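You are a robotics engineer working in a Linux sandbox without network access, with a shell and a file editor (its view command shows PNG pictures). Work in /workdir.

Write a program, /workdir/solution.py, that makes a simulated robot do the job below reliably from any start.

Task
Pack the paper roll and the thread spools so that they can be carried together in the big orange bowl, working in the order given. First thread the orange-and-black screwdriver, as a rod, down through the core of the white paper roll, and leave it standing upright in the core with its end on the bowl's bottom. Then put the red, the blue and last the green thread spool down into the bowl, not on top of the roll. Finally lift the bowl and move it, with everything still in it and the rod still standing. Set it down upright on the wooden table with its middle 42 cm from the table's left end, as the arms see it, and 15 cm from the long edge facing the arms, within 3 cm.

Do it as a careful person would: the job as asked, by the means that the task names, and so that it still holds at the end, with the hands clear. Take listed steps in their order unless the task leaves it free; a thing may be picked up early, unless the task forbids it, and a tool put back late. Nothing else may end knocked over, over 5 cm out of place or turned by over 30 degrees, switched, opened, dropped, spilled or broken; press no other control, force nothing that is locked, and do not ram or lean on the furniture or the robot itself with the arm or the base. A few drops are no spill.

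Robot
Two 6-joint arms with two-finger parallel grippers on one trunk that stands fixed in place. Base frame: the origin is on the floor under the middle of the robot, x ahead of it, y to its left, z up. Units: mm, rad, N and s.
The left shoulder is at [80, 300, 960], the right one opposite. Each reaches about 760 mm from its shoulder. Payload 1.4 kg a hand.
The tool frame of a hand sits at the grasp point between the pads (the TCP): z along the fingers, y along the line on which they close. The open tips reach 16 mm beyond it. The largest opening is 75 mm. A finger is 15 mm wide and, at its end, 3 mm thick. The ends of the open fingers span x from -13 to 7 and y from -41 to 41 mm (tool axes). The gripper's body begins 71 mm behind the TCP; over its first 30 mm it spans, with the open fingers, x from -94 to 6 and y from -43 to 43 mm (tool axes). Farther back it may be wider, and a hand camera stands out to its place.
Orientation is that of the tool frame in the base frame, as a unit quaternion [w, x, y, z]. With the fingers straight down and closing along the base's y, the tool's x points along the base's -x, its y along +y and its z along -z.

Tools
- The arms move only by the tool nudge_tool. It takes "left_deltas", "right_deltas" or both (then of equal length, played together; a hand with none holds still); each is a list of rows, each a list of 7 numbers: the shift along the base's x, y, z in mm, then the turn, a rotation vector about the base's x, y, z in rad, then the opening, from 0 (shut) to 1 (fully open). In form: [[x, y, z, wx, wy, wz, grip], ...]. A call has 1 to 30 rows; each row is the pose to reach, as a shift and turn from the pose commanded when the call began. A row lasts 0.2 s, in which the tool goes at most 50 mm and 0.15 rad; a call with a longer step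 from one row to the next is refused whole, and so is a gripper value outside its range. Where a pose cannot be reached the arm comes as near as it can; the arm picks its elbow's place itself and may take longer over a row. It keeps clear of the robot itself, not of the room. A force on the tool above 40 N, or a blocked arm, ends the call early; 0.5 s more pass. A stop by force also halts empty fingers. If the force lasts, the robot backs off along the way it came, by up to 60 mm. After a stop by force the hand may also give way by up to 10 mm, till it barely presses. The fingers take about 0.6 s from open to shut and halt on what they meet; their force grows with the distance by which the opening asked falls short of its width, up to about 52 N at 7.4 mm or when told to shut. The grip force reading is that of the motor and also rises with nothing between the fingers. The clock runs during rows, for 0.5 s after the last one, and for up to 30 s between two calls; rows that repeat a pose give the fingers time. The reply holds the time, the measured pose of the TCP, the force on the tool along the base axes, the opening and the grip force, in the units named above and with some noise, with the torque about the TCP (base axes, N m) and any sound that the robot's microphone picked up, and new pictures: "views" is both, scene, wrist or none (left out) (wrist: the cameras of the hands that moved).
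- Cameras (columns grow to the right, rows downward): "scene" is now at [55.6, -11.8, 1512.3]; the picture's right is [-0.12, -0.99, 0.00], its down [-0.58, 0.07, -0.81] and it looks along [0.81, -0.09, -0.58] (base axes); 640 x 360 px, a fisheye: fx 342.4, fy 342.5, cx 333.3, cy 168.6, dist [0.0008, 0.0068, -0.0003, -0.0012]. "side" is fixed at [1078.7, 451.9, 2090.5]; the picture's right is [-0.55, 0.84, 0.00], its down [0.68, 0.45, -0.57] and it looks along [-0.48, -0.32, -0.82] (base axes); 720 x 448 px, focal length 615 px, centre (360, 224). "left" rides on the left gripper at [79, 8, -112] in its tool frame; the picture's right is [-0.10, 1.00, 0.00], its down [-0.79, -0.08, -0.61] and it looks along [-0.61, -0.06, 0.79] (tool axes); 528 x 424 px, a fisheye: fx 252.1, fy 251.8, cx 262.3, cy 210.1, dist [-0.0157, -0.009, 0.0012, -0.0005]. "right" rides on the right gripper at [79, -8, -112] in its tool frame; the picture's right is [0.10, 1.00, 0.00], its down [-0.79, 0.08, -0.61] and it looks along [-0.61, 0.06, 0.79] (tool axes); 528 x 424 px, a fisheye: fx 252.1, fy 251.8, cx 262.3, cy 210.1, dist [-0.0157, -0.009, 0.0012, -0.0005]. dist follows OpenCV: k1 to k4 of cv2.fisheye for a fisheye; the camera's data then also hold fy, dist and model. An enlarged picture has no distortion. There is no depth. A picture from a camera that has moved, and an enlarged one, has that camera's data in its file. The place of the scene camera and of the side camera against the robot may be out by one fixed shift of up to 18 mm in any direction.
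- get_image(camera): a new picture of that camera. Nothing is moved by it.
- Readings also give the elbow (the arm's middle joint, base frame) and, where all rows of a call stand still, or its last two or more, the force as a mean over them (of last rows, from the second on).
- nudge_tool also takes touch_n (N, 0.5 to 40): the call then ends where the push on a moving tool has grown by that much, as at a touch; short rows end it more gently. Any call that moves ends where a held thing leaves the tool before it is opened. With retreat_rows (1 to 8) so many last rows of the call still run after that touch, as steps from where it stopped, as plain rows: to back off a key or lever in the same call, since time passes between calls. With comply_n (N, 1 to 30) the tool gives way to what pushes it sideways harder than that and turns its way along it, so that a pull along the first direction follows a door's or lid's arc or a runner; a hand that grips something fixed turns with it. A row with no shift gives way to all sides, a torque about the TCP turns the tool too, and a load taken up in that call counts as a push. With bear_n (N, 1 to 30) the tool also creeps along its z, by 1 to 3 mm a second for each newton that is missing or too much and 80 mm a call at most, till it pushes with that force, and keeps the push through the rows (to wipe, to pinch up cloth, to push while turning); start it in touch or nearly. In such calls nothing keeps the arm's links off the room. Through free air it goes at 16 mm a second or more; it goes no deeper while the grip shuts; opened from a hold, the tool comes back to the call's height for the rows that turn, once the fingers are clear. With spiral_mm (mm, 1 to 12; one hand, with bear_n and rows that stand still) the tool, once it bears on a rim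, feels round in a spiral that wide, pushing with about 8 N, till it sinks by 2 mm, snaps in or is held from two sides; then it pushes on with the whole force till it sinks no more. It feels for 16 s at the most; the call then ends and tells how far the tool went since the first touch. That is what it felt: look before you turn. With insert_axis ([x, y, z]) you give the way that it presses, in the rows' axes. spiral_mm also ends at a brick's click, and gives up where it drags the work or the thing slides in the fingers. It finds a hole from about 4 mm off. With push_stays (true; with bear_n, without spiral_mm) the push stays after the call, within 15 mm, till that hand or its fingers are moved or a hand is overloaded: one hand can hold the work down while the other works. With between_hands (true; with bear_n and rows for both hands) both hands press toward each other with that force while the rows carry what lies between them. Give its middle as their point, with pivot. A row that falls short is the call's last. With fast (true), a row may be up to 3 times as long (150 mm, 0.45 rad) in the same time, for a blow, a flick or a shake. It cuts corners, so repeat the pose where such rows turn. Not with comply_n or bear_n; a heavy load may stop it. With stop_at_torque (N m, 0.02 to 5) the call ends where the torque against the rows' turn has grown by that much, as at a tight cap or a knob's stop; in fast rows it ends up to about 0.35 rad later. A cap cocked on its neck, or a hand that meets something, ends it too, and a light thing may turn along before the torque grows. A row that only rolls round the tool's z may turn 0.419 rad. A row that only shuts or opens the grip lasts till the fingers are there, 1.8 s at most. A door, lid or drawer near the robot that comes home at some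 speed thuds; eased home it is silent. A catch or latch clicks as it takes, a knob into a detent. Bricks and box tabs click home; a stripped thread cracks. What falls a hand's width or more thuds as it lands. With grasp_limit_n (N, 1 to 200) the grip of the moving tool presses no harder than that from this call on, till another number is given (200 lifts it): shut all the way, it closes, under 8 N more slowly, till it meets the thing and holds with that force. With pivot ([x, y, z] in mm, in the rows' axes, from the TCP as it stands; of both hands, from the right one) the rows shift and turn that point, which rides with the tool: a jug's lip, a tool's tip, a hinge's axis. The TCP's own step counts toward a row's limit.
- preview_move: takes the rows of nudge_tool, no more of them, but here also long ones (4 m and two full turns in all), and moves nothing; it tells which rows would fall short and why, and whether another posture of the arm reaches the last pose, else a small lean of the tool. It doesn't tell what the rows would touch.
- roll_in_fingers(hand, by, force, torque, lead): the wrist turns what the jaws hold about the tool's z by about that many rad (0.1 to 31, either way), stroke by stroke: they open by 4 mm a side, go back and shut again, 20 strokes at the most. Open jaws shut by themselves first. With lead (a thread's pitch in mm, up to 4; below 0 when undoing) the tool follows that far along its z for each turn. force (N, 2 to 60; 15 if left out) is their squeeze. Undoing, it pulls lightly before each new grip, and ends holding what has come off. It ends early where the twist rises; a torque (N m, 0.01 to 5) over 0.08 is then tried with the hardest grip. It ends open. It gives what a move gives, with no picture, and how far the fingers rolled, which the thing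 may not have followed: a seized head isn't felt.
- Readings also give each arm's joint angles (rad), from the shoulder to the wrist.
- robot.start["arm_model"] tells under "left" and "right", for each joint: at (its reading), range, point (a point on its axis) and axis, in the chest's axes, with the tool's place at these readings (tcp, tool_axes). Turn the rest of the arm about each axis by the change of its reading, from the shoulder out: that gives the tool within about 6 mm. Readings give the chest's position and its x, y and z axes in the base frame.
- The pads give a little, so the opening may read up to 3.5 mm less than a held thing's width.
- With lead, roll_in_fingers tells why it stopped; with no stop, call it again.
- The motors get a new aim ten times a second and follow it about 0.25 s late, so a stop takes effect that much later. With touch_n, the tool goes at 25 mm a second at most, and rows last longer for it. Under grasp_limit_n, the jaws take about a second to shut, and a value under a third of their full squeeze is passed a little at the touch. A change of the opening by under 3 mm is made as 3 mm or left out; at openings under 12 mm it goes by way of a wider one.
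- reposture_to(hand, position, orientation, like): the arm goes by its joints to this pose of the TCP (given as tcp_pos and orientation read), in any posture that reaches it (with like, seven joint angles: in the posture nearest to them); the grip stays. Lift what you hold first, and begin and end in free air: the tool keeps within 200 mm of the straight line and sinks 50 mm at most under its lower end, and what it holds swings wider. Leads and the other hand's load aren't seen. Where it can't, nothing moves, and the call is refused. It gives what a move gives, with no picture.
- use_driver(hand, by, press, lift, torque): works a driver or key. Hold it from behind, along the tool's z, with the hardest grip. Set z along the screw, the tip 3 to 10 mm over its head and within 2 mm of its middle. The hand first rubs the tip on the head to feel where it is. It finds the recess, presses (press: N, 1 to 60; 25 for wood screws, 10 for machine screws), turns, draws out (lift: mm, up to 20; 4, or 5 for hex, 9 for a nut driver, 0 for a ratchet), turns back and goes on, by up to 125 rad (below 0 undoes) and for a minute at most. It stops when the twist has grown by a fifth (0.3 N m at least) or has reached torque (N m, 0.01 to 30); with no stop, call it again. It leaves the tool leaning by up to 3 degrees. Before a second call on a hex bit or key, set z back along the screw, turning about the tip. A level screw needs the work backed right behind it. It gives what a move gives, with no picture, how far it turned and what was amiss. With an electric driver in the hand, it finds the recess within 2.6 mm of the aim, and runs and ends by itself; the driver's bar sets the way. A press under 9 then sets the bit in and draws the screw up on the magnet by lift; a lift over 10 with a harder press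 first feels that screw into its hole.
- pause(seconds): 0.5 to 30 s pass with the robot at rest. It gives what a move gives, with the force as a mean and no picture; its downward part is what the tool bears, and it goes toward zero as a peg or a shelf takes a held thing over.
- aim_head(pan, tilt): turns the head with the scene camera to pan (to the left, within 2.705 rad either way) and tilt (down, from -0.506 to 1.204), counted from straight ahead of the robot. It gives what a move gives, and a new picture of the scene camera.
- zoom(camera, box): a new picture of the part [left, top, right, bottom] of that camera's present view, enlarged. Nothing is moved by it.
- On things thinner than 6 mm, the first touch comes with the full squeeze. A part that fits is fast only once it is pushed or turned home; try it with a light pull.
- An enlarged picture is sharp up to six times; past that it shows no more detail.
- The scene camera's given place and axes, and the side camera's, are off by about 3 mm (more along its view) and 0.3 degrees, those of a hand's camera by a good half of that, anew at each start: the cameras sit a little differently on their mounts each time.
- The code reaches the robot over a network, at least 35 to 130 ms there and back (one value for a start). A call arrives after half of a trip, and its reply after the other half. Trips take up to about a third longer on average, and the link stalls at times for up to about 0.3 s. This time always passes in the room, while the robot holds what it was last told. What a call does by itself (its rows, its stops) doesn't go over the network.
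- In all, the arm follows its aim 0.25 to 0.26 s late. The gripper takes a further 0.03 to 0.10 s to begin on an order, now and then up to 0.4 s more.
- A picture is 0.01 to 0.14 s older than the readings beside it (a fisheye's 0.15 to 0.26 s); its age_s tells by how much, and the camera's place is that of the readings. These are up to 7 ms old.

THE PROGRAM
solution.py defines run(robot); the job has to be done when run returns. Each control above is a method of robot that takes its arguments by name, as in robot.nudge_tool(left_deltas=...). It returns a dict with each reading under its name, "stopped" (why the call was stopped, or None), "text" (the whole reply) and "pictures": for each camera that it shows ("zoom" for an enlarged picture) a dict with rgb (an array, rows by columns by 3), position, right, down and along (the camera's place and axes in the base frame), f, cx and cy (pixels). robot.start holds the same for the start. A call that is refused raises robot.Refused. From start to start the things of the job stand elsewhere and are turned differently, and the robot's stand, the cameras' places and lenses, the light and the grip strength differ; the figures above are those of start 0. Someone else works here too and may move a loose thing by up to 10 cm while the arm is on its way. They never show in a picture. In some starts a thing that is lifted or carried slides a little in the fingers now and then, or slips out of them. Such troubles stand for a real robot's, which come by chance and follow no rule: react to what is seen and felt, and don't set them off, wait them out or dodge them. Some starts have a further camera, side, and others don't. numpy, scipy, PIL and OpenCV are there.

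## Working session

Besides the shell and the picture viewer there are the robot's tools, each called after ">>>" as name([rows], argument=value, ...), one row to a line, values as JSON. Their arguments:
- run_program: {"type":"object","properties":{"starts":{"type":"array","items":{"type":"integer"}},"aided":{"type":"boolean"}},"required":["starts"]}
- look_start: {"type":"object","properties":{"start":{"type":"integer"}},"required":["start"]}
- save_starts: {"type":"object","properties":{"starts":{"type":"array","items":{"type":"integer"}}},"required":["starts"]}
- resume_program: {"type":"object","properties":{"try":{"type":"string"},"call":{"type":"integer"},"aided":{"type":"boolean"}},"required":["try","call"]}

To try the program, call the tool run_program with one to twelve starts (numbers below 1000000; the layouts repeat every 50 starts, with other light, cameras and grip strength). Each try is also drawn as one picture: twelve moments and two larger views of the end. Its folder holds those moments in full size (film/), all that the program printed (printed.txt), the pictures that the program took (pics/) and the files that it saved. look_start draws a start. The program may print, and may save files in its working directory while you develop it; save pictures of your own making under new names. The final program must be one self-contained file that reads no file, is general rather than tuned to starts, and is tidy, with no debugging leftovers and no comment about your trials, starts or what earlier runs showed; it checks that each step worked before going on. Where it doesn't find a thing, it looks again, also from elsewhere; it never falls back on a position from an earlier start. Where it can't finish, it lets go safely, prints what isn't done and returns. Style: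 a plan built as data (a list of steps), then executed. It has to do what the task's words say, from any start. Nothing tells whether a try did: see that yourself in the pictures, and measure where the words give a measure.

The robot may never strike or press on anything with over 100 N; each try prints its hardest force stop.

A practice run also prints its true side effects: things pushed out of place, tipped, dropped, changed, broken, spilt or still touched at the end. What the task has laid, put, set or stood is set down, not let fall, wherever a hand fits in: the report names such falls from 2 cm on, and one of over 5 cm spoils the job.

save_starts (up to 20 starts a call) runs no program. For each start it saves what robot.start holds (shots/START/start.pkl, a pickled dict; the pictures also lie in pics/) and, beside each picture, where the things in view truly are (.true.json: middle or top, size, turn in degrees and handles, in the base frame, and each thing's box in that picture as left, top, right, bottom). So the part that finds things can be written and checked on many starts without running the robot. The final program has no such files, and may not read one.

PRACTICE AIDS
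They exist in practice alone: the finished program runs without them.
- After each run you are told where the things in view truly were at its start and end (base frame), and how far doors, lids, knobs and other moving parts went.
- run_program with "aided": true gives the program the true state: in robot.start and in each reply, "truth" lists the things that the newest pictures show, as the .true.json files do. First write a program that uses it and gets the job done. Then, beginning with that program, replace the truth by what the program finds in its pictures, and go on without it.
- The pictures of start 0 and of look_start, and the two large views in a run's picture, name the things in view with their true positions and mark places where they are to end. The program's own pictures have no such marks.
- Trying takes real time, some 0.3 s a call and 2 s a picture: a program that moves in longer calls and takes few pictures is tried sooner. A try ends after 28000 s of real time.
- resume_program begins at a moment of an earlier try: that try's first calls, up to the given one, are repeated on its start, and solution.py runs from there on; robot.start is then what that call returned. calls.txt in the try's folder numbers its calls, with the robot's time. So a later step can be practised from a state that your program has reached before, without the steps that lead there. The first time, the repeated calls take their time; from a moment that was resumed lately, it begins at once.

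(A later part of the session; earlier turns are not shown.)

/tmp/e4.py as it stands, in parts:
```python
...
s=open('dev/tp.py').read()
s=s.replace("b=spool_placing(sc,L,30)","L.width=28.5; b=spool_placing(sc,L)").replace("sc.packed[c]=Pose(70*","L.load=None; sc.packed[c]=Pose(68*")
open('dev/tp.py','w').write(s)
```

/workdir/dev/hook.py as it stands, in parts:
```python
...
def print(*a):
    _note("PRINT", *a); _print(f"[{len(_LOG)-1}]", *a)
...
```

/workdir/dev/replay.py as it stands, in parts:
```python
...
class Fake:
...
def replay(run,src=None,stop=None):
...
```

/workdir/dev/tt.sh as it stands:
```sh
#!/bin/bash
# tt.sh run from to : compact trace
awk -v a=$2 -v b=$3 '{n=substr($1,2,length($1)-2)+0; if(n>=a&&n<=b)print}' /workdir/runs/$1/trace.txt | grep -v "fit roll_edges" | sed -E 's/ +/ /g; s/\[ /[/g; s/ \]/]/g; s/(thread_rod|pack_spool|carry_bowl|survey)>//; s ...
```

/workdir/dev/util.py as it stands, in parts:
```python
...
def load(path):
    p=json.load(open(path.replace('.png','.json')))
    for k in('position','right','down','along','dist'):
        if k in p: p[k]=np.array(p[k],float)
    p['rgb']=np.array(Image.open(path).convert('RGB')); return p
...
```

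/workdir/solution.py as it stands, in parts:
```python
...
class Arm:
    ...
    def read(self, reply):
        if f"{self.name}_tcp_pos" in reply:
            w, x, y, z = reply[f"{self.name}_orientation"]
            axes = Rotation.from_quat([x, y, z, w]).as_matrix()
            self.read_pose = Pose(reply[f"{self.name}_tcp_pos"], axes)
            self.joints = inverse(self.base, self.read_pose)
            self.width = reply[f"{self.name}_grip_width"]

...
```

>>> run_program(starts=[20,21,22,23,24,25,26,27,28,29])

```text
start 20: the program ran to its end; ended at 380 s after 202 calls; force stops 0; side effects: none; picture: runs/014_start20/film.png
truly, at the start (base frame, mm): cross screwdriver middle [481.0, -344.0, 915.0], turned 88.0 degrees; mixbowl top [500.0, -114.0, 907.0], turned 90.0 degrees; red thread spool middle [478.0, 303.0, 922.0], turned 98.0 degrees; plastic bowl middle [500.0, -114.0, 951.0], turned 90.0 degrees; blue thread spool middle [564.0, 106.0, 922.0], turned 147.0 degrees; green thread spool middle [546.0, 213.0, 922.0], turned 166.0 degrees; table edge top [485.0, -550.0, 900.0], turned 90.0 degrees; water jug middle [718.0, 297.0, 980.0], turned -95.0 degrees; lettuce leaf middle [700.0, 126.0, 915.0], turned 94.0 degrees; toilet roll middle [500.0, -114.0, 956.0], turned 90.0 degrees; whole milk bottle middle [690.0, -544.0, 994.0], turned -90.0 degrees
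truly, at the end (base frame, mm): cross screwdriver middle [520.0, -27.0, 1008.0], turned 161.0 degrees; mixbowl top [506.0, -22.0, 907.0], turned 85.0 degrees; red thread spool middle [461.0, 26.0, 950.0], turned 88.0 degrees; plastic bowl middle [506.0, -22.0, 951.0], turned 85.0 degrees; blue thread spool middle [495.0, 44.0, 953.0], turned 110.0 degrees; green thread spool middle [441.0, -9.0, 953.0], turned -150.0 degrees; table edge top [485.0, -550.0, 900.0], turned 90.0 degrees
truly, parts that move: frother button slides from 0 (shut) to 3 (open) mm: -0 at the start, -0 to -0 on the way, -0 at the end
[37] stand the screwdriver in the roll's core: it is no longer where it was
[202] Done.

start 21: the program ran to its end; ended at 182 s after 78 calls; force stops 0; side effects: none; picture: runs/014_start21/film.png
truly, at the start (base frame, mm): cross screwdriver middle [495.0, -267.0, 915.0], turned 3.0 degrees; mixbowl top [500.0, -99.0, 907.0], turned 90.0 degrees; red thread spool middle [618.0, 304.0, 922.0], turned -41.0 degrees; plastic bowl middle [500.0, -99.0, 951.0], turned 90.0 degrees; blue thread spool middle [570.0, 132.0, 922.0], turned 169.0 degrees; green thread spool middle [480.0, 225.0, 922.0], turned -79.0 degrees; table edge top [485.0, -450.0, 900.0], turned 90.0 degrees; toilet roll middle [500.0, -99.0, 956.0], turned 90.0 degrees; green mug middle [704.0, -397.0, 945.0], turned -110.0 degrees; water jug middle [718.0, 312.0, 980.0], turned -95.0 degrees; lettuce leaf middle [700.0, 141.0, 915.0], turned 94.0 degrees
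truly, at the end (base frame, mm): cross screwdriver middle [495.0, -267.0, 915.0], turned 3.0 degrees; red thread spool middle [618.0, 304.0, 922.0], turned -41.0 degrees; plastic bowl middle [500.0, -99.0, 951.0], turned 90.0 degrees; blue thread spool middle [570.0, 132.0, 922.0], turned 169.0 degrees; green thread spool middle [480.0, 225.0, 922.0], turned -79.0 degrees; table edge top [485.0, -450.0, 900.0], turned 90.0 degrees; lid middle [690.0, -529.0, 1083.0], turned -90.0 degrees
[37] stand the screwdriver in the roll's core: it is no longer where it was
[45] stand the screwdriver in the roll's core: it is no longer where it was
[53] stand the screwdriver in the roll's core: it is no longer where it was
[61] stand the screwdriver in the roll's core: it is no longer where it was
[69] stand the screwdriver in the roll's core: it is no longer where it was
[77] stand the screwdriver in the roll's core: it is no longer where it was
[78] Not done: stand the screwdriver in the roll's core; put the red spool into the bowl; put the blue spool into the bowl; put the green spool into the bowl; carry the bowl to its place

start 22: the program ran to its end; ended at 378 s after 192 calls; force stops 0; side effects: none; picture: runs/014_start22/film.png
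truly, at the start (base frame, mm): cross screwdriver middle [539.0, -176.0, 915.0], turned -5.0 degrees; mixbowl top [500.0, -6.0, 907.0], turned 90.0 degrees; red thread spool middle [573.0, 407.0, 922.0], turned 137.0 degrees; plastic bowl middle [500.0, -6.0, 951.0], turned 90.0 degrees; blue thread spool middle [494.0, 340.0, 922.0], turned 179.0 degrees; green thread spool middle [403.0, 184.0, 922.0], turned -13.0 degrees; table edge top [485.0, -450.0, 900.0], turned 90.0 degrees; toilet roll middle [500.0, -6.0, 956.0], turned 90.0 degrees; lettuce leaf middle [700.0, 234.0, 915.0], turned 94.0 degrees; green mug middle [704.0, -304.0, 945.0], turned -110.0 degrees; whole milk bottle middle [690.0, -436.0, 994.0], turned -90.0 degrees; salad dish middle [700.0, 144.0, 912.0], turned 90.0 degrees; lettuce leaf middle [700.0, 144.0, 915.0], turned 90.0 degrees; water jug middle [718.0, 405.0, 980.0], turned -95.0 degrees
truly, at the end (base frame, mm): cross screwdriver middle [517.0, 86.0, 1007.0], turned -152.0 degrees; red thread spool middle [442.0, 102.0, 952.0], turned 145.0 degrees; plastic bowl middle [504.0, 79.0, 951.0], turned 86.0 degrees; blue thread spool middle [478.0, 141.0, 952.0], turned 167.0 degrees; green thread spool middle [439.0, 67.0, 951.0], turned 62.0 degrees; table edge top [485.0, -450.0, 900.0], turned 90.0 degrees
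[192] Done.

start 23: the program ran to its end; ended at 405 s after 215 calls; force stops 0; side effects: none; picture: runs/014_start23/film.png
truly, at the start (base frame, mm): cross screwdriver middle [558.0, -311.0, 915.0], turned 151.0 degrees; mixbowl top [550.0, -70.0, 907.0], turned 90.0 degrees; red thread spool middle [646.0, 378.0, 922.0], turned -110.0 degrees; plastic bowl middle [550.0, -70.0, 951.0], turned 90.0 degrees; blue thread spool middle [593.0, 89.0, 922.0], turned -89.0 degrees; green thread spool middle [486.0, 88.0, 922.0], turned 43.0 degrees; table edge top [535.0, -500.0, 900.0], turned 90.0 degrees; toilet roll middle [550.0, -70.0, 956.0], turned 90.0 degrees
truly, at the end (base frame, mm): cross screwdriver middle [564.0, 32.0, 1008.0], turned 166.0 degrees; mixbowl top [551.0, 34.0, 907.0], turned 90.0 degrees; red thread spool middle [500.0, 76.0, 951.0], turned -147.0 degrees; plastic bowl middle [551.0, 34.0, 951.0], turned 90.0 degrees; blue thread spool middle [533.0, 98.0, 954.0], turned -94.0 degrees; green thread spool middle [485.0, 41.0, 953.0], turned 104.0 degrees; table edge top [535.0, -500.0, 900.0], turned 90.0 degrees
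truly, parts that move: frother button slides from 0 (shut) to 3 (open) mm: -0 at the start, -0 to -0 on the way, -0 at the end
[179] carry the bowl to its place: the bowl has slid in the fingers
[215] Done.

start 24: the program ran to its end; ended at 370 s after 199 calls; force stops 0; side effects: none; picture: runs/014_start24/film.png
truly, at the start (base frame, mm): cross screwdriver middle [491.0, -366.0, 915.0], turned -164.0 degrees; mixbowl top [500.0, -183.0, 907.0], turned 90.0 degrees; red thread spool middle [597.0, 31.0, 922.0], turned -122.0 degrees; plastic bowl middle [500.0, -183.0, 951.0], turned 90.0 degrees; blue thread spool middle [511.0, 73.0, 922.0], turned 108.0 degrees; green thread spool middle [397.0, 253.0, 922.0], turned -6.0 degrees; table edge top [485.0, -550.0, 900.0], turned 90.0 degrees; whole milk bottle middle [690.0, -613.0, 994.0], turned -90.0 degrees; green mug middle [704.0, -481.0, 945.0], turned -110.0 degrees; water jug middle [718.0, 228.0, 980.0], turned -95.0 degrees; toilet roll middle [500.0, -183.0, 956.0], turned 90.0 degrees; lettuce leaf middle [700.0, 57.0, 915.0], turned 94.0 degrees; lid middle [690.0, -613.0, 1083.0], turned -90.0 degrees
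truly, at the end (base frame, mm): cross screwdriver middle [520.0, -39.0, 1007.0], turned 150.0 degrees; mixbowl top [510.0, -28.0, 907.0], turned 91.0 degrees; red thread spool middle [469.0, 23.0, 951.0], turned -161.0 degrees; plastic bowl middle [510.0, -28.0, 951.0], turned 91.0 degrees; blue thread spool middle [508.0, 39.0, 952.0], turned 113.0 degrees; green thread spool middle [445.0, -14.0, 951.0], turned 29.0 degrees; table edge top [485.0, -550.0, 900.0], turned 90.0 degrees; lid middle [690.0, -613.0, 1083.0], turned -90.0 degrees
truly, parts that move: frother button slides from 0 (shut) to 3 (open) mm: -0 at the start, -0 to -0 on the way, -0 at the end; spinner lid turns from 0 (shut) to 100 (open) degrees: -0 at the start, -0 to -0 on the way, -0 at the end; spinner basket turns from 0 (shut) to 360 (open) degrees: 0 at the start, 0 to 0 on the way, 0 at the end
[199] Done.

start 25: the program ran to its end; ended at 386 s after 192 calls; force stops 0; side effects: none; picture: runs/014_start25/film.png
truly, at the start (base frame, mm): cross screwdriver middle [549.0, -216.0, 915.0], turned 157.0 degrees; red thread spool middle [549.0, 364.0, 922.0], turned 145.0 degrees; plastic bowl middle [524.0, 0.0, 951.0], turned 90.0 degrees; blue thread spool middle [543.0, 178.0, 922.0], turned -59.0 degrees; green thread spool middle [537.0, 293.0, 922.0], turned -158.0 degrees; table edge top [435.0, -400.0, 900.0], turned 90.0 degrees; toilet roll middle [524.0, 0.0, 956.0], turned 90.0 degrees; lettuce leaf middle [724.0, 240.0, 915.0], turned 94.0 degrees
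truly, at the end (base frame, mm): cross screwdriver middle [461.0, 137.0, 1007.0], turned -157.0 degrees; mixbowl top [450.0, 132.0, 907.0], turned 90.0 degrees; red thread spool middle [394.0, 168.0, 953.0], turned 165.0 degrees; plastic bowl middle [450.0, 132.0, 951.0], turned 90.0 degrees; blue thread spool middle [434.0, 197.0, 953.0], turned -65.0 degrees; green thread spool middle [384.0, 122.0, 953.0], turned -110.0 degrees; table edge top [435.0, -400.0, 900.0], turned 90.0 degrees; toilet roll middle [452.0, 131.0, 956.0], turned 91.0 degrees
truly, parts that move: frother button slides from 0 (shut) to 3 (open) mm: -0 at the start, -0 to -0 on the way, -0 at the end; spinner lid turns from 0 (shut) to 100 (open) degrees: -0 at the start, -0 to -0 on the way, -0 at the end; spinner basket turns from 0 (shut) to 360 (open) degrees: 0 at the start, 0 to 0 on the way, 0 at the end
[192] Done.

start 26: the program ran to its end; ended at 367 s after 197 calls; force stops 0; side effects: none; picture: runs/014_start26/film.png
truly, at the start (base frame, mm): cross screwdriver middle [476.0, -367.0, 915.0], turned 142.0 degrees; mixbowl top [550.0, -151.0, 907.0], turned 90.0 degrees; red thread spool middle [615.0, 63.0, 922.0], turned 94.0 degrees; plastic bowl middle [550.0, -151.0, 951.0], turned 90.0 degrees; blue thread spool middle [446.0, 78.0, 922.0], turned -77.0 degrees; green thread spool middle [471.0, 238.0, 922.0], turned -148.0 degrees; table edge top [535.0, -500.0, 900.0], turned 90.0 degrees; whole milk bottle middle [740.0, -581.0, 994.0], turned -90.0 degrees
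truly, at the end (base frame, mm): cross screwdriver middle [562.0, 27.0, 1008.0], turned 180.0 degrees; mixbowl top [549.0, 32.0, 907.0], turned 92.0 degrees; red thread spool middle [495.0, 71.0, 951.0], turned 89.0 degrees; plastic bowl middle [549.0, 32.0, 951.0], turned 92.0 degrees; blue thread spool middle [518.0, 90.0, 950.0], turned -57.0 degrees; green thread spool middle [483.0, 41.0, 952.0], turned -117.0 degrees; table edge top [535.0, -500.0, 900.0], turned 90.0 degrees
[197] Done.

start 27: the program ran to its end; ended at 383 s after 197 calls; force stops 0; side effects: none; picture: runs/014_start27/film.png
truly, at the start (base frame, mm): cross screwdriver middle [474.0, -329.0, 915.0], turned -108.0 degrees; mixbowl top [566.0, -50.0, 907.0], turned 90.0 degrees; red thread spool middle [555.0, 194.0, 922.0], turned -23.0 degrees; plastic bowl middle [566.0, -50.0, 951.0], turned 90.0 degrees; blue thread spool middle [671.0, 179.0, 922.0], turned 0.0 degrees; green thread spool middle [434.0, 148.0, 922.0], turned -126.0 degrees; table edge top [485.0, -450.0, 900.0], turned 90.0 degrees; toilet roll middle [566.0, -50.0, 956.0], turned 90.0 degrees
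truly, at the end (base frame, mm): cross screwdriver middle [507.0, 86.0, 1008.0], turned -136.0 degrees; red thread spool middle [450.0, 119.0, 951.0], turned -7.0 degrees; plastic bowl middle [501.0, 75.0, 951.0], turned 88.0 degrees; blue thread spool middle [434.0, 79.0, 955.0], turned -3.0 degrees; green thread spool middle [474.0, 136.0, 951.0], turned -121.0 degrees; table edge top [485.0, -450.0, 900.0], turned 90.0 degrees
truly, parts that move: spinner lid turns from 0 (shut) to 100 (open) degrees: -0 at the start, -0 to -0 on the way, -0 at the end; spinner basket turns from 0 (shut) to 360 (open) degrees: 0 at the start, 0 to 0 on the way, 0 at the end; spinner crank turns from 0 (shut) to 360 (open) degrees: -0 at the start, -0 to -0 on the way, -0 at the end
[84] put the red spool into the bowl: it is no longer where it was
[197] Done.

start 28: the program ran to its end; ended at 122 s after 60 calls; force stops 0; side effects: none; picture: runs/014_start28/film.png
truly, at the start (base frame, mm): cross screwdriver middle [542.0, -242.0, 915.0], turned -159.0 degrees; red thread spool middle [571.0, 349.0, 922.0], turned -44.0 degrees; plastic bowl middle [579.0, 0.0, 951.0], turned 90.0 degrees; blue thread spool middle [676.0, 192.0, 922.0], turned -59.0 degrees; green thread spool middle [497.0, 351.0, 922.0], turned 46.0 degrees; table edge top [535.0, -400.0, 900.0], turned 90.0 degrees; toilet roll middle [579.0, 0.0, 956.0], turned 90.0 degrees
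truly, at the end (base frame, mm): cross screwdriver middle [542.0, -242.0, 915.0], turned -159.0 degrees; red thread spool middle [571.0, 349.0, 922.0], turned -44.0 degrees; plastic bowl middle [579.0, 0.0, 951.0], turned 90.0 degrees; blue thread spool middle [676.0, 192.0, 922.0], turned -59.0 degrees; green thread spool middle [497.0, 351.0, 922.0], turned 46.0 degrees; table edge top [535.0, -400.0, 900.0], turned 90.0 degrees
[12] find the table and the bowl: the left hand doesn't see the bowl where it should be
[20] find the table and the bowl: the left hand doesn't see the bowl where it should be
[28] find the table and the bowl: the left hand doesn't see the bowl where it should be
[42] find the table and the bowl: the left hand doesn't see the bowl where it should be
[51] find the table and the bowl: the left hand doesn't see the bowl where it should be
[59] find the table and the bowl: the left hand doesn't see the bowl where it should be
[60] Not done: find the table and the bowl; stand the screwdriver in the roll's core; put the red spool into the bowl; put the blue spool into the bowl; put the green spool into the bowl; carry the bowl to its place

start 29: the program ran to its end; ended at 374 s after 195 calls; force stops 0; side effects: none; picture: runs/014_start29/film.png
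truly, at the start (base frame, mm): cross screwdriver middle [437.0, -315.0, 915.0], turned 33.0 degrees; mixbowl top [565.0, -100.0, 907.0], turned 90.0 degrees; red thread spool middle [620.0, 117.0, 922.0], turned -146.0 degrees; plastic bowl middle [565.0, -100.0, 951.0], turned 90.0 degrees; blue thread spool middle [513.0, 181.0, 922.0], turned -46.0 degrees; green thread spool middle [445.0, 165.0, 922.0], turned 57.0 degrees; table edge top [485.0, -500.0, 900.0], turned 90.0 degrees; whole milk bottle middle [755.0, -530.0, 994.0], turned -90.0 degrees
truly, at the end (base frame, mm): cross screwdriver middle [511.0, 41.0, 1007.0], turned -161.0 degrees; mixbowl top [499.0, 34.0, 907.0], turned 89.0 degrees; red thread spool middle [443.0, 69.0, 953.0], turned -132.0 degrees; plastic bowl middle [499.0, 34.0, 951.0], turned 89.0 degrees; blue thread spool middle [470.0, 93.0, 951.0], turned -41.0 degrees; green thread spool middle [433.0, 27.0, 953.0], turned 107.0 degrees; table edge top [485.0, -500.0, 900.0], turned 90.0 degrees
truly, parts that move: spinner lid turns from 0 (shut) to 100 (open) degrees: -0 at the start, -0 to -0 on the way, -0 at the end; spinner basket turns from 0 (shut) to 360 (open) degrees: 0 at the start, 0 to 0 on the way, 0 at the end; spinner crank turns from 0 (shut) to 360 (open) degrees: -0 at the start, -0 to -0 on the way, -0 at the end
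[195] Done.
```

```bash
cd /workdir; dev/tt.sh 014_start21 26 47 200; echo; dev/tt.sh 014_start28 0 45 200; cat dev/replay.py; cat dev/pics.py
```

```text
[26] attempt>sight_bowl get_image right 
[26] fit edges 0.84 moved [-4.2 2.3 3.7] at [505.9 -102.9 900.]
[27] attempt>look_from>travel r:30 p[431.9 -137.9 1129.2] F[1.6 0.9 0.2] w75.0 
[28] attempt>look_from>travel r:2 p[432.3 -139.6 1131.1] F[3.6 1.7 4.] w75.0 
[29] attempt>sight_bowl get_image right 
[29] fit edges 0.89 moved [-0.2 3.1 2.] at [506.1 -102.8 899.8]
[30] attempt>travel r:21 p[244.2 -536.8 1061.5] F[2.1 -2.5 2.5] w75.0 
[31] attempt>take_rod>look_around>find_bowl>bowl_near zoom scene 
[31] fit edges 0.71 moved [-0. 0. -0.] at [506.1 -102.9 899.7]
[31] fit edges 0.71 moved [-0. -0. 0.] at [506.1 -102.9 899.7]
[32] attempt>take_rod>look_around>outlooks zoom scene 
[33] attempt>take_rod>look_around>outlooks zoom scene 
[33] fit rod_edges 0.68 moved [-0.5 -1.1 -0.2] at [448.6 -273.1 915.]
[34] attempt>take_rod>take>travel r:17 p[439.8 -265.4 979.5] F[3.1 0.2 -0.5] w56.0 
[35] attempt>take_rod>take zoom right 
[35] fit rod_edges 0.60 moved [0.2 2. -3.4] at [450.2 -272. 914.8]
[36] attempt>take_rod>take>descend r:7 p[439.6 -266.8 945.7] F[0.8 -0.4 1.3] w56.0 miss [-1.3 0.7 0.8] 
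[37] attempt>take_rod>take zoom right 
[37] fit rod_edges 0.26 moved [-6.5 -8.4 -2.8] at [447. -277.5 914.3]
[37] PRINT stand the screwdriver in the roll's core: it is no longer where it was
[38] attempt>take_rod>look_around>park>travel r:17 p[245.1 -534.8 1056.2] F[0.6 0.2 -1.1] w56.0 
[39] attempt>take_rod>look_around>find_bowl>bowl_near zoom scene 
[39] fit edges 0.71 moved [0. 0.1 -0.] at [506.1 -102.8 899.7]
[39] fit edges 0.70 moved [-0. -0. 0.] at [506.1 -102.9 899.7]
[40] attempt>take_rod>look_around>outlooks zoom scene 
[41] attempt>take_rod>look_around>outlooks zoom scene 
[41] fit rod_edges 0.68 moved [-0.9 -0.9 -0.2] at [448.2 -272.9 915.]
[42] attempt>take_rod>take>travel r:17 p[438.2 -268. 976.8] F[-1.8 -0.4 -1.7] w56.0 
[43] attempt>take_rod>take zoom right 
[43] fit rod_edges 0.59 moved [2.5 1. -0.7] at [450. -272.2 914.8]
[44] attempt>take_rod>take>descend r:6 p[441.3 -267.1 946.3] F[0.5 -0.6 1.5] w56.0 miss [-0.3 0.4 1.9] 
[45] attempt>take_rod>take zoom right 
[45] fit rod_edges 0.29 moved [-3.7 7.2 -1.2] at [447.6 -267.1 914.6]
[45] PRINT stand the screwdriver in the roll's core: it is no longer where it was
[46] attempt>take_rod>look_around>park>travel r:17 p[243.1 -533.4 1058.1] F[-2.2 4.4 -4.6] w56.0 
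[47] attempt>take_rod>look_around>find_bowl>bowl_near zoom scene 
[47] fit edges 0.70 moved [-0. -0. 0.] at [506.1 -102.9 899.7]
[47] fit edges 0.69 moved [0. -0. 0.] at [506.1 -102.9 899.7]

[1] attempt>survey l:8 p[304.6 301.4 1024.] F[-0.4 -0.1 -1.7] w75.0 miss [-0.6 0.6 -1.] 
[2] attempt>survey l:13 p[246.4 536.4 1059.5] F[-2.4 -2.6 -3.1] w75.0 
[3] attempt>survey r:9 p[307.3 -300.2 1023.4] F[0.3 -1. -1.6] w75.0 miss [-0.9 -0.5 -1.6] 
[4] attempt>survey r:13 p[246.3 -534.3 1059.6] F[-0.8 3.7 -3.3] w75.0 
[5] attempt>find_bowl>aim_head aim_head 
[5] fit edges 0.82 moved [-13.8 -2.3 1.9] at [596.2 -2.3 901.9]
[6] attempt>find_bowl>bowl_near zoom scene 
[6] fit edges 0.60 moved [0.3 -0.2 3.6] at [596.5 -2.5 903.6]
[6] fit edges 0.76 moved [0.7 -0.2 -0.5] at [597.2 -2.7 903.1]
[7] attempt>aim_head aim_head 
[8] attempt>look_around>find_bowl>bowl_near zoom scene 
[8] fit edges 0.70 moved [0.1 0.2 -0.] at [597.3 -2.5 903.1]
[8] fit edges 0.69 moved [0. -0. 0.] at [597.3 -2.5 903.1]
[9] attempt>look_around>outlooks zoom scene 
[10] attempt>look_around>outlooks zoom scene 
[10] fit rod_edges 0.61 moved [-14. 0.9 -0.2] at [604.3 -226.1 918.5]
[11] attempt>look_from>travel l:24 p[434.9 88.3 1116.7] F[-3.1 1.9 -3.6] w75.0 
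[12] attempt>sight_bowl get_image left 
[12] fit edges 0.39 moved [-14. 3.5 -20.1] at [597.3 -2.5 903.1]
[12] PRINT find the table and the bowl: the left hand doesn't see the bowl where it should be
[13] attempt>travel l:24 p[244.9 528.7 1061.6] F[1.3 1.9 1.] w75.0 
[14] attempt>find_bowl>bowl_near zoom scene 
[14] fit edges 0.71 moved [0. 0. -0.] at [597.3 -2.5 903.1]
[14] fit edges 0.71 moved [0. -0. 0.] at [597.4 -2.5 903.1]
[15] attempt>aim_head aim_head 
[16] attempt>look_around>find_bowl>bowl_near zoom scene 
[16] fit edges 0.70 moved [-0. 0. -0.] at [597.3 -2.5 903.1]
[16] fit edges 0.70 moved [0. -0. 0.] at [597.3 -2.5 903.1]
[17] attempt>look_around>outlooks zoom scene 
[18] attempt>look_around>outlooks zoom scene 
[18] fit rod_edges 0.56 moved [-14.2 0.8 -0.1] at [604.3 -226.2 918.5]
[19] attempt>look_from>travel l:24 p[437.1 86.2 1116.2] F[-1.5 2.7 -2.5] w75.0 
[20] attempt>sight_bowl get_image left 
[20] fit edges 0.18 moved [-18.9 20.9 -45.8] at [597.3 -2.5 903.1]
[20] PRINT find the table and the bowl: the left hand doesn't see the bowl where it should be
[21] attempt>travel l:24 p[246. 529.4 1061.8] F[0.9 1.1 0.5] w75.0 
[22] attempt>find_bowl>bowl_near zoom scene 
[22] fit edges 0.70 moved [-0. -0. 0.] at [597.3 -2.5 903.1]
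[22] fit edges 0.70 moved [-0. 0. -0.] at [597.3 -2.5 903.1]
[23] attempt>aim_head aim_head 
[24] attempt>look_around>find_bowl>bowl_near zoom scene 
[24] fit edges 0.70 moved [0. 0. -0.] at [597.3 -2.5 903.1]
[24] fit edges 0.70 moved [-0. 0. -0.] at [597.3 -2.4 903.1]
[25] attempt>look_around>outlooks zoom scene 
[26] attempt>look_around>outlooks zoom scene 
[26] fit rod_edges 0.57 moved [-14.3 0.9 -0.1] at [604.1 -226.1 918.5]
[27] attempt>look_from>travel l:24 p[435.8 84.7 1117.4] F[-2.6 2.3 -2.2] w75.0 
[28] attempt>sight_bowl get_image left 
[28] fit edges 0.50 moved [-15.1 4.8 -19.7] at [597.3 -2.4 903.1]
[28] PRINT find the table and the bowl: the left hand doesn't see the bowl where it should be
[29] attempt>travel l:24 p[248. 529. 1062.] F[2.1 1.8 1.5] w75.0 
[30] attempt>find_bowl>bowl_near zoom scene 
[30] fit edges 0.70 moved [0. -0. 0.] at [597.3 -2.5 903.1]
[30] fit edges 0.70 moved [-0. 0. -0.] at [597.3 -2.5 903.1]
[31] attempt>aim_head aim_head 
[32] attempt>look_around>find_bowl>bowl_near zoom scene 
[32] fit edges 0.69 moved [-0. 0. -0.] at [597.3 -2.5 903.1]
[32] fit edges 0.69 moved [0. 0. -0.] at [597.3 -2.4 903.1]
[33] attempt>look_around>outlooks zoom scene 
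[34] attempt>look_around>outlooks zoom scene 
[34] fit rod_edges 0.57 moved [-14.1 0.8 -0.1] at [604.3 -226.2 918.5]
[35] attempt>look_from>travel l:24 p[436.5 85.6 1115.5] F[-3.1 2.3 -2.8] w75.0 
[36] attempt>sight_bowl get_image left 
[36] fit edges 0.50 moved [-15.6 5. -19.3] at [597.3 -2.4 903.1]
[37] attempt>look_from>travel l:20 p[392.7 33.9 1071.1] F[1.5 -0.4 -0.3] w75.0 
[38] attempt>sight_bowl get_image left 
[38] fit edges 0.55 moved [0.7 7.4 -2.8] at [597.3 -2.4 903.1]
[39] attempt>look_from>travel l:17 p[437.1 159.2 1025.5] F[0.4 -1. 1.4] w75.0 
[40] attempt>sight_bowl get_image left 
[40] fit edges 0.53 moved [1.7 -2.1 -0.] at [597.4 -2.5 903.]
[41] attempt>look_from>travel l:27 p[419.9 108.2 1069.5] F[1.1 1.1 -2.1] w75.0 
[42] attempt>sight_bowl get_image left 
[42] fit edges 0.35 moved [-2.4 -5.8 0.9] at [597.3 -2.5 903.1]
[42] PRINT find the table and the bowl: the left hand doesn't see the bowl where it should be
[43] attempt>travel l:30 p[293.9 511.9 1054.] F[-4.5 -4. -5.6] w75.0 
[44] attempt>travel l:9 p[246. 535. 1063.1] F[-1.3 -2.5 -2.6] w75.0 
[45] attempt>find_bowl>bowl_near zoom scene 
[45] fit edges 0.70 moved [0. -0. 0.] at [597.3 -2.5 903.1]
[45] fit edges 0.71 moved [-0. 0. -0.] at [597.3 -2.4 903.1]
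import sys,pickle,cv2,numpy as np,io,contextlib,types
sys.path.insert(0,'/workdir/dev'); from mont import montage
def unpack(r):
    r=dict(r)
    if r.get('pictures'): r['pictures']={k:{**p,'rgb':cv2.imdecode(p['rgb'],1)} for k,p in r['pictures'].items()}
    return r
class End(BaseException): pass
class Fake:
    class Refused(Exception): pass
    def __init__(s,L,stop=None): s.L=L; s.i=0; s.start=unpack(L[0][2]); s.stop=stop
    def __getattr__(s,name):
        def f(**kw):
            s.i+=1
            if s.i>=len(s.L) or s.L[s.i][0]!=name or (s.stop and s.i>s.stop): raise End()
            if 'refused' in s.L[s.i][2]: raise Fake.Refused(s.L[s.i][2]['refused'])
            return unpack(s.L[s.i][2])
        return f
def replay(run,src=None,stop=None):
    L=pickle.load(open(run+'/log.pkl','rb')); M=types.ModuleType('sol'); sys.modules['sol']=M; G=M.__dict__
    exec(compile(open(src or run+'/solution.py').read(),'sol','exec'),G); G['_KEEP']=True
    init=G['Job'].__init__
    def keep(self,r): init(self,r); G['JOB']=self
    G['Job'].__init__=keep
    try:
        with contextlib.redirect_stdout(io.StringIO()): G['run'](Fake(L,stop))
    except End: pass
    return G,L
def overlay(G,fit,size=420,crop=True):
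    i,edges,v0,p0,v1,p1,su=fit
    im=(255*(np.clip(v1.rgb,0,255)/255)**0.7).astype(np.uint8)
    if getattr(v1,'hidden',None) is not None: im[v1.hidden>0]=im[v1.hidden>0]*0.7+np.array([0,0,70])
    P=[np.concatenate([v.project(e[1]) for e in G['placed_edges'](edges,p,v)]) for v,p in((v0,p0),(v1,p1))]
    o=np.zeros(2); side=max(im.shape[:2])
    if crop:
        A=np.clip(np.concatenate(P),0,v1.size); c=(A.min(0)+A.max(0))/2; side=min((A.max(0)-A.min(0)).max()*1.25+30,side); o=c-side/2
    k=size/side; im=cv2.warpAffine(im,np.array([[k,0,-o[0]*k+(k-1)/2],[0,k,-o[1]*k+(k-1)/2]]),(size,size))
    for pts,col in zip(P,((255,0,255),(0,255,0))):
        for p in pts: cv2.circle(im,tuple(np.clip((p-o)*k,-9,9999).astype(int)),1,col,-1)
    return im
if __name__=='__main__':
    ids=[int(a) for a in sys.argv[2:]]; G,L=replay(sys.argv[1],stop=max(ids)+1)
    F=[f for f in G['_FITS'] if f[0] in ids and f[1].__name__!='roll_edges']
    montage([overlay(G,f) for f in F],3,'dev/m.png',[f'{f[0]} {f[6]:.2f}' for f in F])
import sys,re,pickle,cv2,numpy as np
sys.path.insert(0,'/workdir/dev'); from mont import montage
# usage: pics.py cols scale run:call ...
ims=[];lab=[];C={}
for a in sys.argv[3:]:
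    run,cs=a.split(':'); run='runs/'+run
    L=pickle.load(open(run+'/log.pkl','rb'))
    for c in cs.split(','):
        for k,p in L[int(c)][2]['pictures'].items():
            im=cv2.imdecode(p['rgb'],1); k_=424/im.shape[0]; im=cv2.resize(im,None,fx=k_,fy=k_,interpolation=cv2.INTER_AREA)
            ims.append(im[:, max(0,(im.shape[1]-528)//2):][:,:528]); lab.append(f'{run[5:]} {c}')
montage(ims,int(sys.argv[1]),'dev/m.png',lab,float(sys.argv[2]))
```

```bash
cd /workdir; python3 dev/replay.py runs/014_start21 35 37 45; cp dev/m.png dev/m1.png; python3 dev/replay.py runs/014_start28 12 20 28 38 40 42
```

```text
(no output)
```

View /workdir/dev/m1.png

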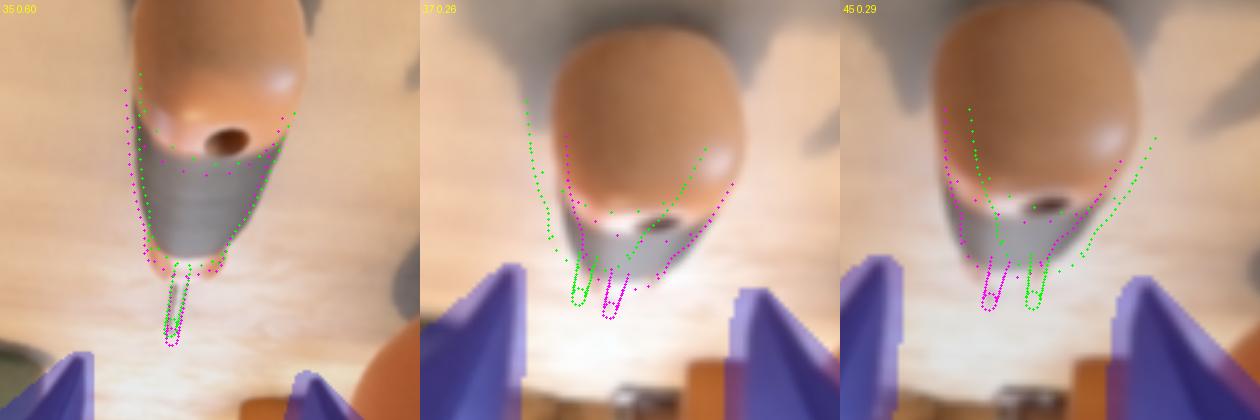

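View /workdir/dev/m.png

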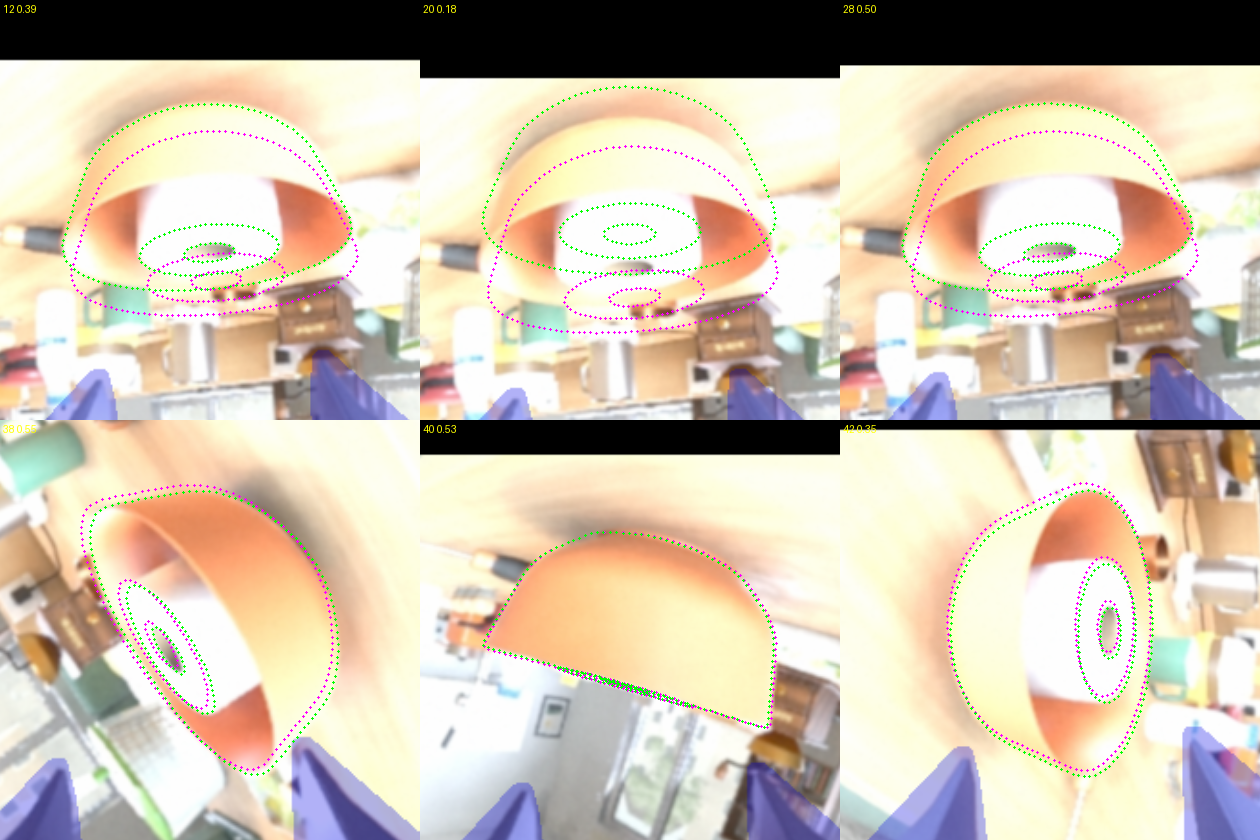

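```bash
cd /workdir; ls runs | tr '\n' ' '; du -sh runs; cat > dev/collect.py <<'E'
# collect every edge fit of logged runs: picture, camera, prior and result
import sys,pickle,cv2,numpy as np,os
sys.path.insert(0,'/workdir/dev'); import replay as R
def pp(p): return (np.array(p.position),np.array(p.axes))
os.makedirs('dev/fits',exist_ok=True)
for run in sys.argv[1:]:
    out='dev/fits/'+os.path.basename(run)+'.pkl'
    if os.path.exists(out): continue
    G,L=R.replay(run); rows=[]
    who={}
    for l in G['_TRACE']:
        n=int(l[1:l.index(']')]); who.setdefault(n,l.split()[1])
    for i,edges,v0,p0,v1,p1,su in G['_FITS']:
        if not L[i][2].get('pictures'): continue
        name=edges.__name__
        rows.append(dict(run=os.path.basename(run),call=i,who=who.get(i),kind=name,cam=L[i][1].get('camera','scene'),pic=list(L[i][2]['pictures'].values())[0],
            hidden=cv2.imencode('.png',v1.hidden)[1],cam0=pp(v0.camera),cam1=pp(v1.camera),p0=pp(p0),p1=pp(p1),su=su,size=v1.size,
            roll=edges.__closure__[0].cell_contents if edges.__closure__ else None))
    pickle.dump(rows,open(out,'wb')); print(run,len(L),len(rows),max(r['call'] for r in rows),flush=True)
E
(python3 dev/collect.py runs/013_start* runs/012_start{8,9,10} > /tmp/c1.log 2>&1 &) ; time python3 dev/collect.py runs/014_start*; cat /tmp/c1.log
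```

```text
Shell command timed out.
Tool interaction exceeded 880.0 seconds.
```

```bash

```

```text
(no output)
```

```bash
cd /workdir; ps aux --sort=-rss | head -5 | cut -c1-160; free -m; cat /tmp/c1.log; ls -la dev/fits; du -sh runs
```

```text
USER       PID %CPU %MEM    VSZ   RSS TTY      STAT START   TIME COMMAND
root         1  0.3  0.3  64740 12548 ?        S<Ll 07:39   1:15 /process_api --firecracker-init --addr 0.0.0.0:2024 --max-ws-buffer-size 32768 --block-local-co
agent     5775  0.0  0.1   5392  4248 ?        Ss   14:29   0:00 bash /dev/fd/3
agent     5789  0.0  0.1   7112  4236 ?        R    14:29   0:00 ps aux --sort=-rss
               total        used        free      shared  buff/cache   available
Mem:            3984         280        3798          13          59        3704
Swap:              0           0           0
runs/013_start13 201 224 200
runs/013_start14 194 221 193
total 101028
drwxr-xr-x 2 agent agent     4096 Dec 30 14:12 .
drwxr-xr-x 3 agent agent     4096 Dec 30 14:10 ..
-rw-r--r-- 1 agent agent 26180579 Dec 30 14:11 013_start13.pkl
-rw-r--r-- 1 agent agent 24745467 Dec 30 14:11 013_start14.pkl
-rw-r--r-- 1 agent agent 30630765 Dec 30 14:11 014_start20.pkl
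-rw-r--r-- 1 agent agent 21879370 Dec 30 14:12 014_start21.pkl
2.9G	runs
```

```bash
cd /workdir; df -h . | tail -1; cat > dev/collect.py <<'E'
# collect every edge fit of a logged run: picture, camera, prior and result
import sys,pickle,cv2,numpy as np,os,types,io,contextlib
sys.path.insert(0,'/workdir/dev'); import replay as R
def pp(p): return (np.array(p.position),np.array(p.axes))
run=sys.argv[1]; out='dev/fits/'+os.path.basename(run)+'.pkl'
if os.path.exists(out): sys.exit()
L=pickle.load(open(run+'/log.pkl','rb')); M=types.ModuleType('sol'); sys.modules['sol']=M; G=M.__dict__
exec(compile(open(run+'/solution.py').read(),'sol','exec'),G); G['_KEEP']=True
rows=[]
class Sink:
    def append(s,f):
        i,edges,v0,p0,v1,p1,su=f
        if not L[i][2].get('pictures'): return
        who=next(l.split()[1] for l in G['_TRACE'] if l.startswith(f'[{i}]'))
        rows.append(dict(run=os.path.basename(run),call=i,who=who,kind=edges.__name__,cam=L[i][1].get('camera','scene'),pic=list(L[i][2]['pictures'].values())[0],
            hidden=cv2.imencode('.png',v1.hidden)[1],cam0=pp(v0.camera),cam1=pp(v1.camera),p0=pp(p0),p1=pp(p1),su=su,size=v1.size,
            roll=edges.__closure__[0].cell_contents if edges.__closure__ else None))
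G['_FITS']=Sink()
class Rec(G['_Rec']):
    def __getattr__(s,name):
        def f(**kw):
            r=getattr(s.robot,name)(**kw); G['_LOG'].append(None)
            import traceback
            G['_note']('>'.join(fr.name for fr in traceback.extract_stack() if fr.name in G['Job'].__dict__) or '-'); return r
        return f
G['_Rec']=Rec
try:
    with contextlib.redirect_stdout(io.StringIO()): G['run'](R.Fake(L))
except R.End: pass
pickle.dump(rows,open(out,'wb')); print(run,len(L),len(rows),max(r['call'] for r in rows),flush=True)
E
ls -d runs/013_start* runs/014_start* runs/012_start* | OMP_NUM_THREADS=1 OPENBLAS_NUM_THREADS=1 timeout 540 xargs -P2 -n1 timeout 150 python3 dev/collect.py; free -m
```

```text
/dev/vda        252G  5.4G   76G   7% /
runs/012_start11 187 186 186
runs/012_start10 204 219 203
runs/012_start12 217 247 216
runs/012_start13 236 313 235
runs/012_start9 177 189 176
runs/012_start8 230 260 229
runs/013_start15 195 207 194
runs/013_start16 187 221 186
runs/013_start17 180 193 179
runs/013_start18 202 212 201
runs/013_start19 205 249 204
runs/014_start22 193 220 192
runs/014_start23 216 230 215
runs/014_start24 200 221 199
runs/014_start26 198 220 197
runs/014_start25 193 219 192
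runs/014_start28 61 170 59
runs/014_start27 198 249 197
runs/014_start29 196 223 195
               total        used        free      shared  buff/cache   available
Mem:            3984         368        2733          13        1112        3616
Swap:              0           0           0
```

```bash
cd /workdir; cat > dev/fs.py <<'E'
import pickle,glob,cv2,numpy as np
for f in sorted(glob.glob('dev/fits/*.pkl')):
    rows=pickle.load(open(f,'rb')); s=f[9:-4]+' '
    for cam in ('scene','left','right'):
        R=[r for r in rows if r['kind']=='edges' and r['cam']==cam]
        if not R: continue
        su=np.array([r['su'] for r in R]); ims=[cv2.imdecode(r['pic']['rgb'],1) for r in R[:4]]
        s+=f"| {cam[0]} {su.min():.2f} {np.median(su):.2f} rgb{np.median([np.median(i.reshape(-1,3),0) for i in ims],0).astype(int)} sat{np.mean([(i[...,0]>250).mean() for i in ims]):.2f} "
    for kind in ('rod_edges','spool_edges'):
        su=[r['su'] for r in rows if r['kind']==kind and r['who'].endswith('take>picture')]
        if su: s+=f"| {kind[:3]} {min(su):.2f}"
    print(s)
E
timeout 200 python3 dev/fs.py
```

```text
012_start10 | s 0.58 0.67 rgb[184 135  99] sat0.06 | l 0.74 0.86 rgb[120 101  87] sat0.01 | r 0.79 0.88 rgb[134 110  92] sat0.06 
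012_start11 | s 0.58 0.70 rgb[158 115  83] sat0.00 | l 0.64 0.76 rgb[125 110  97] sat0.01 | r 0.79 0.90 rgb[94 85 77] sat0.00 
012_start12 | s 0.55 0.73 rgb[148 106  73] sat0.00 | l 0.64 0.73 rgb[113  97  79] sat0.00 | r 0.83 0.85 rgb[94 83 70] sat0.00 
012_start13 | s 0.60 0.69 rgb[153 119  93] sat0.00 | l 0.64 0.85 rgb[98 88 82] sat0.00 | r 0.78 0.88 rgb[105  92  83] sat0.01 
012_start8 | s 0.64 0.71 rgb[160  97  67] sat0.00 | l 0.79 0.87 rgb[106  91  78] sat0.05 | r 0.80 0.93 rgb[93 79 69] sat0.01 
012_start9 | s 0.60 0.72 rgb[163 117  86] sat0.00 | l 0.57 0.89 rgb[101  88  76] sat0.00 | r 0.81 0.90 rgb[102  84  71] sat0.01 
013_start13 | s 0.60 0.70 rgb[153 119  93] sat0.00 | l 0.66 0.85 rgb[99 88 82] sat0.00 | r 0.79 0.88 rgb[105  92  83] sat0.01 
013_start14 | s 0.57 0.69 rgb[108  78  54] sat0.00 | l 0.70 0.86 rgb[151 123  97] sat0.07 | r 0.76 0.92 rgb[110  89  70] sat0.01 
013_start15 | s 0.59 0.72 rgb[162 124  85] sat0.00 | l 0.64 0.78 rgb[121 100  83] sat0.01 | r 0.82 0.94 rgb[103  88  72] sat0.00 
013_start16 | s 0.46 0.63 rgb[174 110  74] sat0.02 | l 0.55 0.77 rgb[97 89 74] sat0.02 | r 0.67 0.89 rgb[67 60 49] sat0.00 
013_start17 | s 0.46 0.61 rgb[154 118  86] sat0.00 | l 0.54 0.65 rgb[126 117 103] sat0.06 | r 0.77 0.80 rgb[92 83 71] sat0.03 
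013_start18 | s 0.52 0.64 rgb[177 128  90] sat0.02 | l 0.52 0.67 rgb[122  99  79] sat0.04 | r 0.81 0.86 rgb[98 83 68] sat0.00 
013_start19 | s 0.57 0.69 rgb[165 116  76] sat0.01 | l 0.64 0.79 rgb[98 83 67] sat0.00 | r 0.76 0.86 rgb[109  95  77] sat0.01 
014_start20 | s 0.60 0.70 rgb[191 148 113] sat0.06 | l 0.65 0.84 rgb[123 104  90] sat0.01 | r 0.84 0.92 rgb[117 108 101] sat0.01 
014_start21 | s 0.69 0.70 rgb[182 111  81] sat0.00 | l 0.60 0.80 rgb[134 114 104] sat0.11 | r 0.84 0.87 rgb[87 77 70] sat0.00 
014_start22 | s 0.67 0.71 rgb[157 100  75] sat0.00 | l 0.69 0.77 rgb[101  92  81] sat0.03 | r 0.84 0.89 rgb[83 78 69] sat0.02 
014_start23 | s 0.63 0.71 rgb[155 116  87] sat0.01 | l 0.70 0.83 rgb[101  85  73] sat0.01 | r 0.78 0.92 rgb[104  86  74] sat0.01 
014_start24 | s 0.58 0.63 rgb[165 121  86] sat0.02 | l 0.55 0.71 rgb[109 107  96] sat0.00 | r 0.72 0.80 rgb[88 79 68] sat0.02 
014_start25 | s 0.56 0.71 rgb[165 114  84] sat0.02 | l 0.70 0.87 rgb[103  81  72] sat0.01 | r 0.78 0.87 rgb[93 74 63] sat0.00 
014_start26 | s 0.65 0.71 rgb[151 109  83] sat0.00 | l 0.64 0.83 rgb[121 100  92] sat0.02 | r 0.80 0.88 rgb[99 85 75] sat0.01 
014_start27 | s 0.57 0.63 rgb[174 113  71] sat0.00 | l 0.67 0.86 rgb[104  86  72] sat0.00 | r 0.80 0.93 rgb[100  86  75] sat0.01 
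014_start28 | s 0.60 0.70 rgb[174 136 103] sat0.01 | l 0.18 0.44 rgb[203 195 182] sat0.31 
014_start29 | s 0.59 0.65 rgb[172 131  98] sat0.00 | l 0.62 0.85 rgb[129 108  94] sat0.00 | r 0.85 0.87 rgb[138 118 102] sat0.04 
```

>>> save_starts(starts=[50,51,52,53,54,55,56,57,58,59,60,61,62,63,64,65,66,67,68,69])

```text
shots/50: start.pkl, pics/000_scene.true.json, pics/000_right.true.json, pics/000_left.true.json, pics/000_side.true.json
shots/51: start.pkl, pics/000_scene.true.json, pics/000_right.true.json, pics/000_left.true.json, pics/000_side.true.json
shots/52: start.pkl, pics/000_scene.true.json, pics/000_right.true.json, pics/000_left.true.json, pics/000_side.true.json
shots/53: start.pkl, pics/000_scene.true.json, pics/000_right.true.json, pics/000_left.true.json, pics/000_side.true.json
shots/54: start.pkl, pics/000_scene.true.json, pics/000_right.true.json, pics/000_left.true.json, pics/000_side.true.json
shots/55: start.pkl, pics/000_scene.true.json, pics/000_right.true.json, pics/000_left.true.json, pics/000_side.true.json
shots/56: start.pkl, pics/000_scene.true.json, pics/000_right.true.json, pics/000_left.true.json, pics/000_side.true.json
shots/57: start.pkl, pics/000_scene.true.json, pics/000_right.true.json, pics/000_left.true.json, pics/000_side.true.json
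shots/58: start.pkl, pics/000_scene.true.json, pics/000_right.true.json, pics/000_left.true.json, pics/000_side.true.json
shots/59: start.pkl, pics/000_scene.true.json, pics/000_right.true.json, pics/000_left.true.json, pics/000_side.true.json
shots/60: start.pkl, pics/000_scene.true.json, pics/000_right.true.json, pics/000_left.true.json, pics/000_side.true.json
shots/61: start.pkl, pics/000_scene.true.json, pics/000_right.true.json, pics/000_left.true.json, pics/000_side.true.json
shots/62: start.pkl, pics/000_scene.true.json, pics/000_right.true.json, pics/000_left.true.json, pics/000_side.true.json
shots/63: start.pkl, pics/000_scene.true.json, pics/000_right.true.json, pics/000_left.true.json, pics/000_side.true.json
shots/64: start.pkl, pics/000_scene.true.json, pics/000_right.true.json, pics/000_left.true.json, pics/000_side.true.json
shots/65: start.pkl, pics/000_scene.true.json, pics/000_right.true.json, pics/000_left.true.json, pics/000_side.true.json
shots/66: start.pkl, pics/000_scene.true.json, pics/000_right.true.json, pics/000_left.true.json, pics/000_side.true.json
shots/67: start.pkl, pics/000_scene.true.json, pics/000_right.true.json, pics/000_left.true.json, pics/000_side.true.json
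shots/68: start.pkl, pics/000_scene.true.json, pics/000_right.true.json, pics/000_left.true.json, pics/000_side.true.json
shots/69: start.pkl, pics/000_scene.true.json, pics/000_right.true.json, pics/000_left.true.json, pics/000_side.true.json
```

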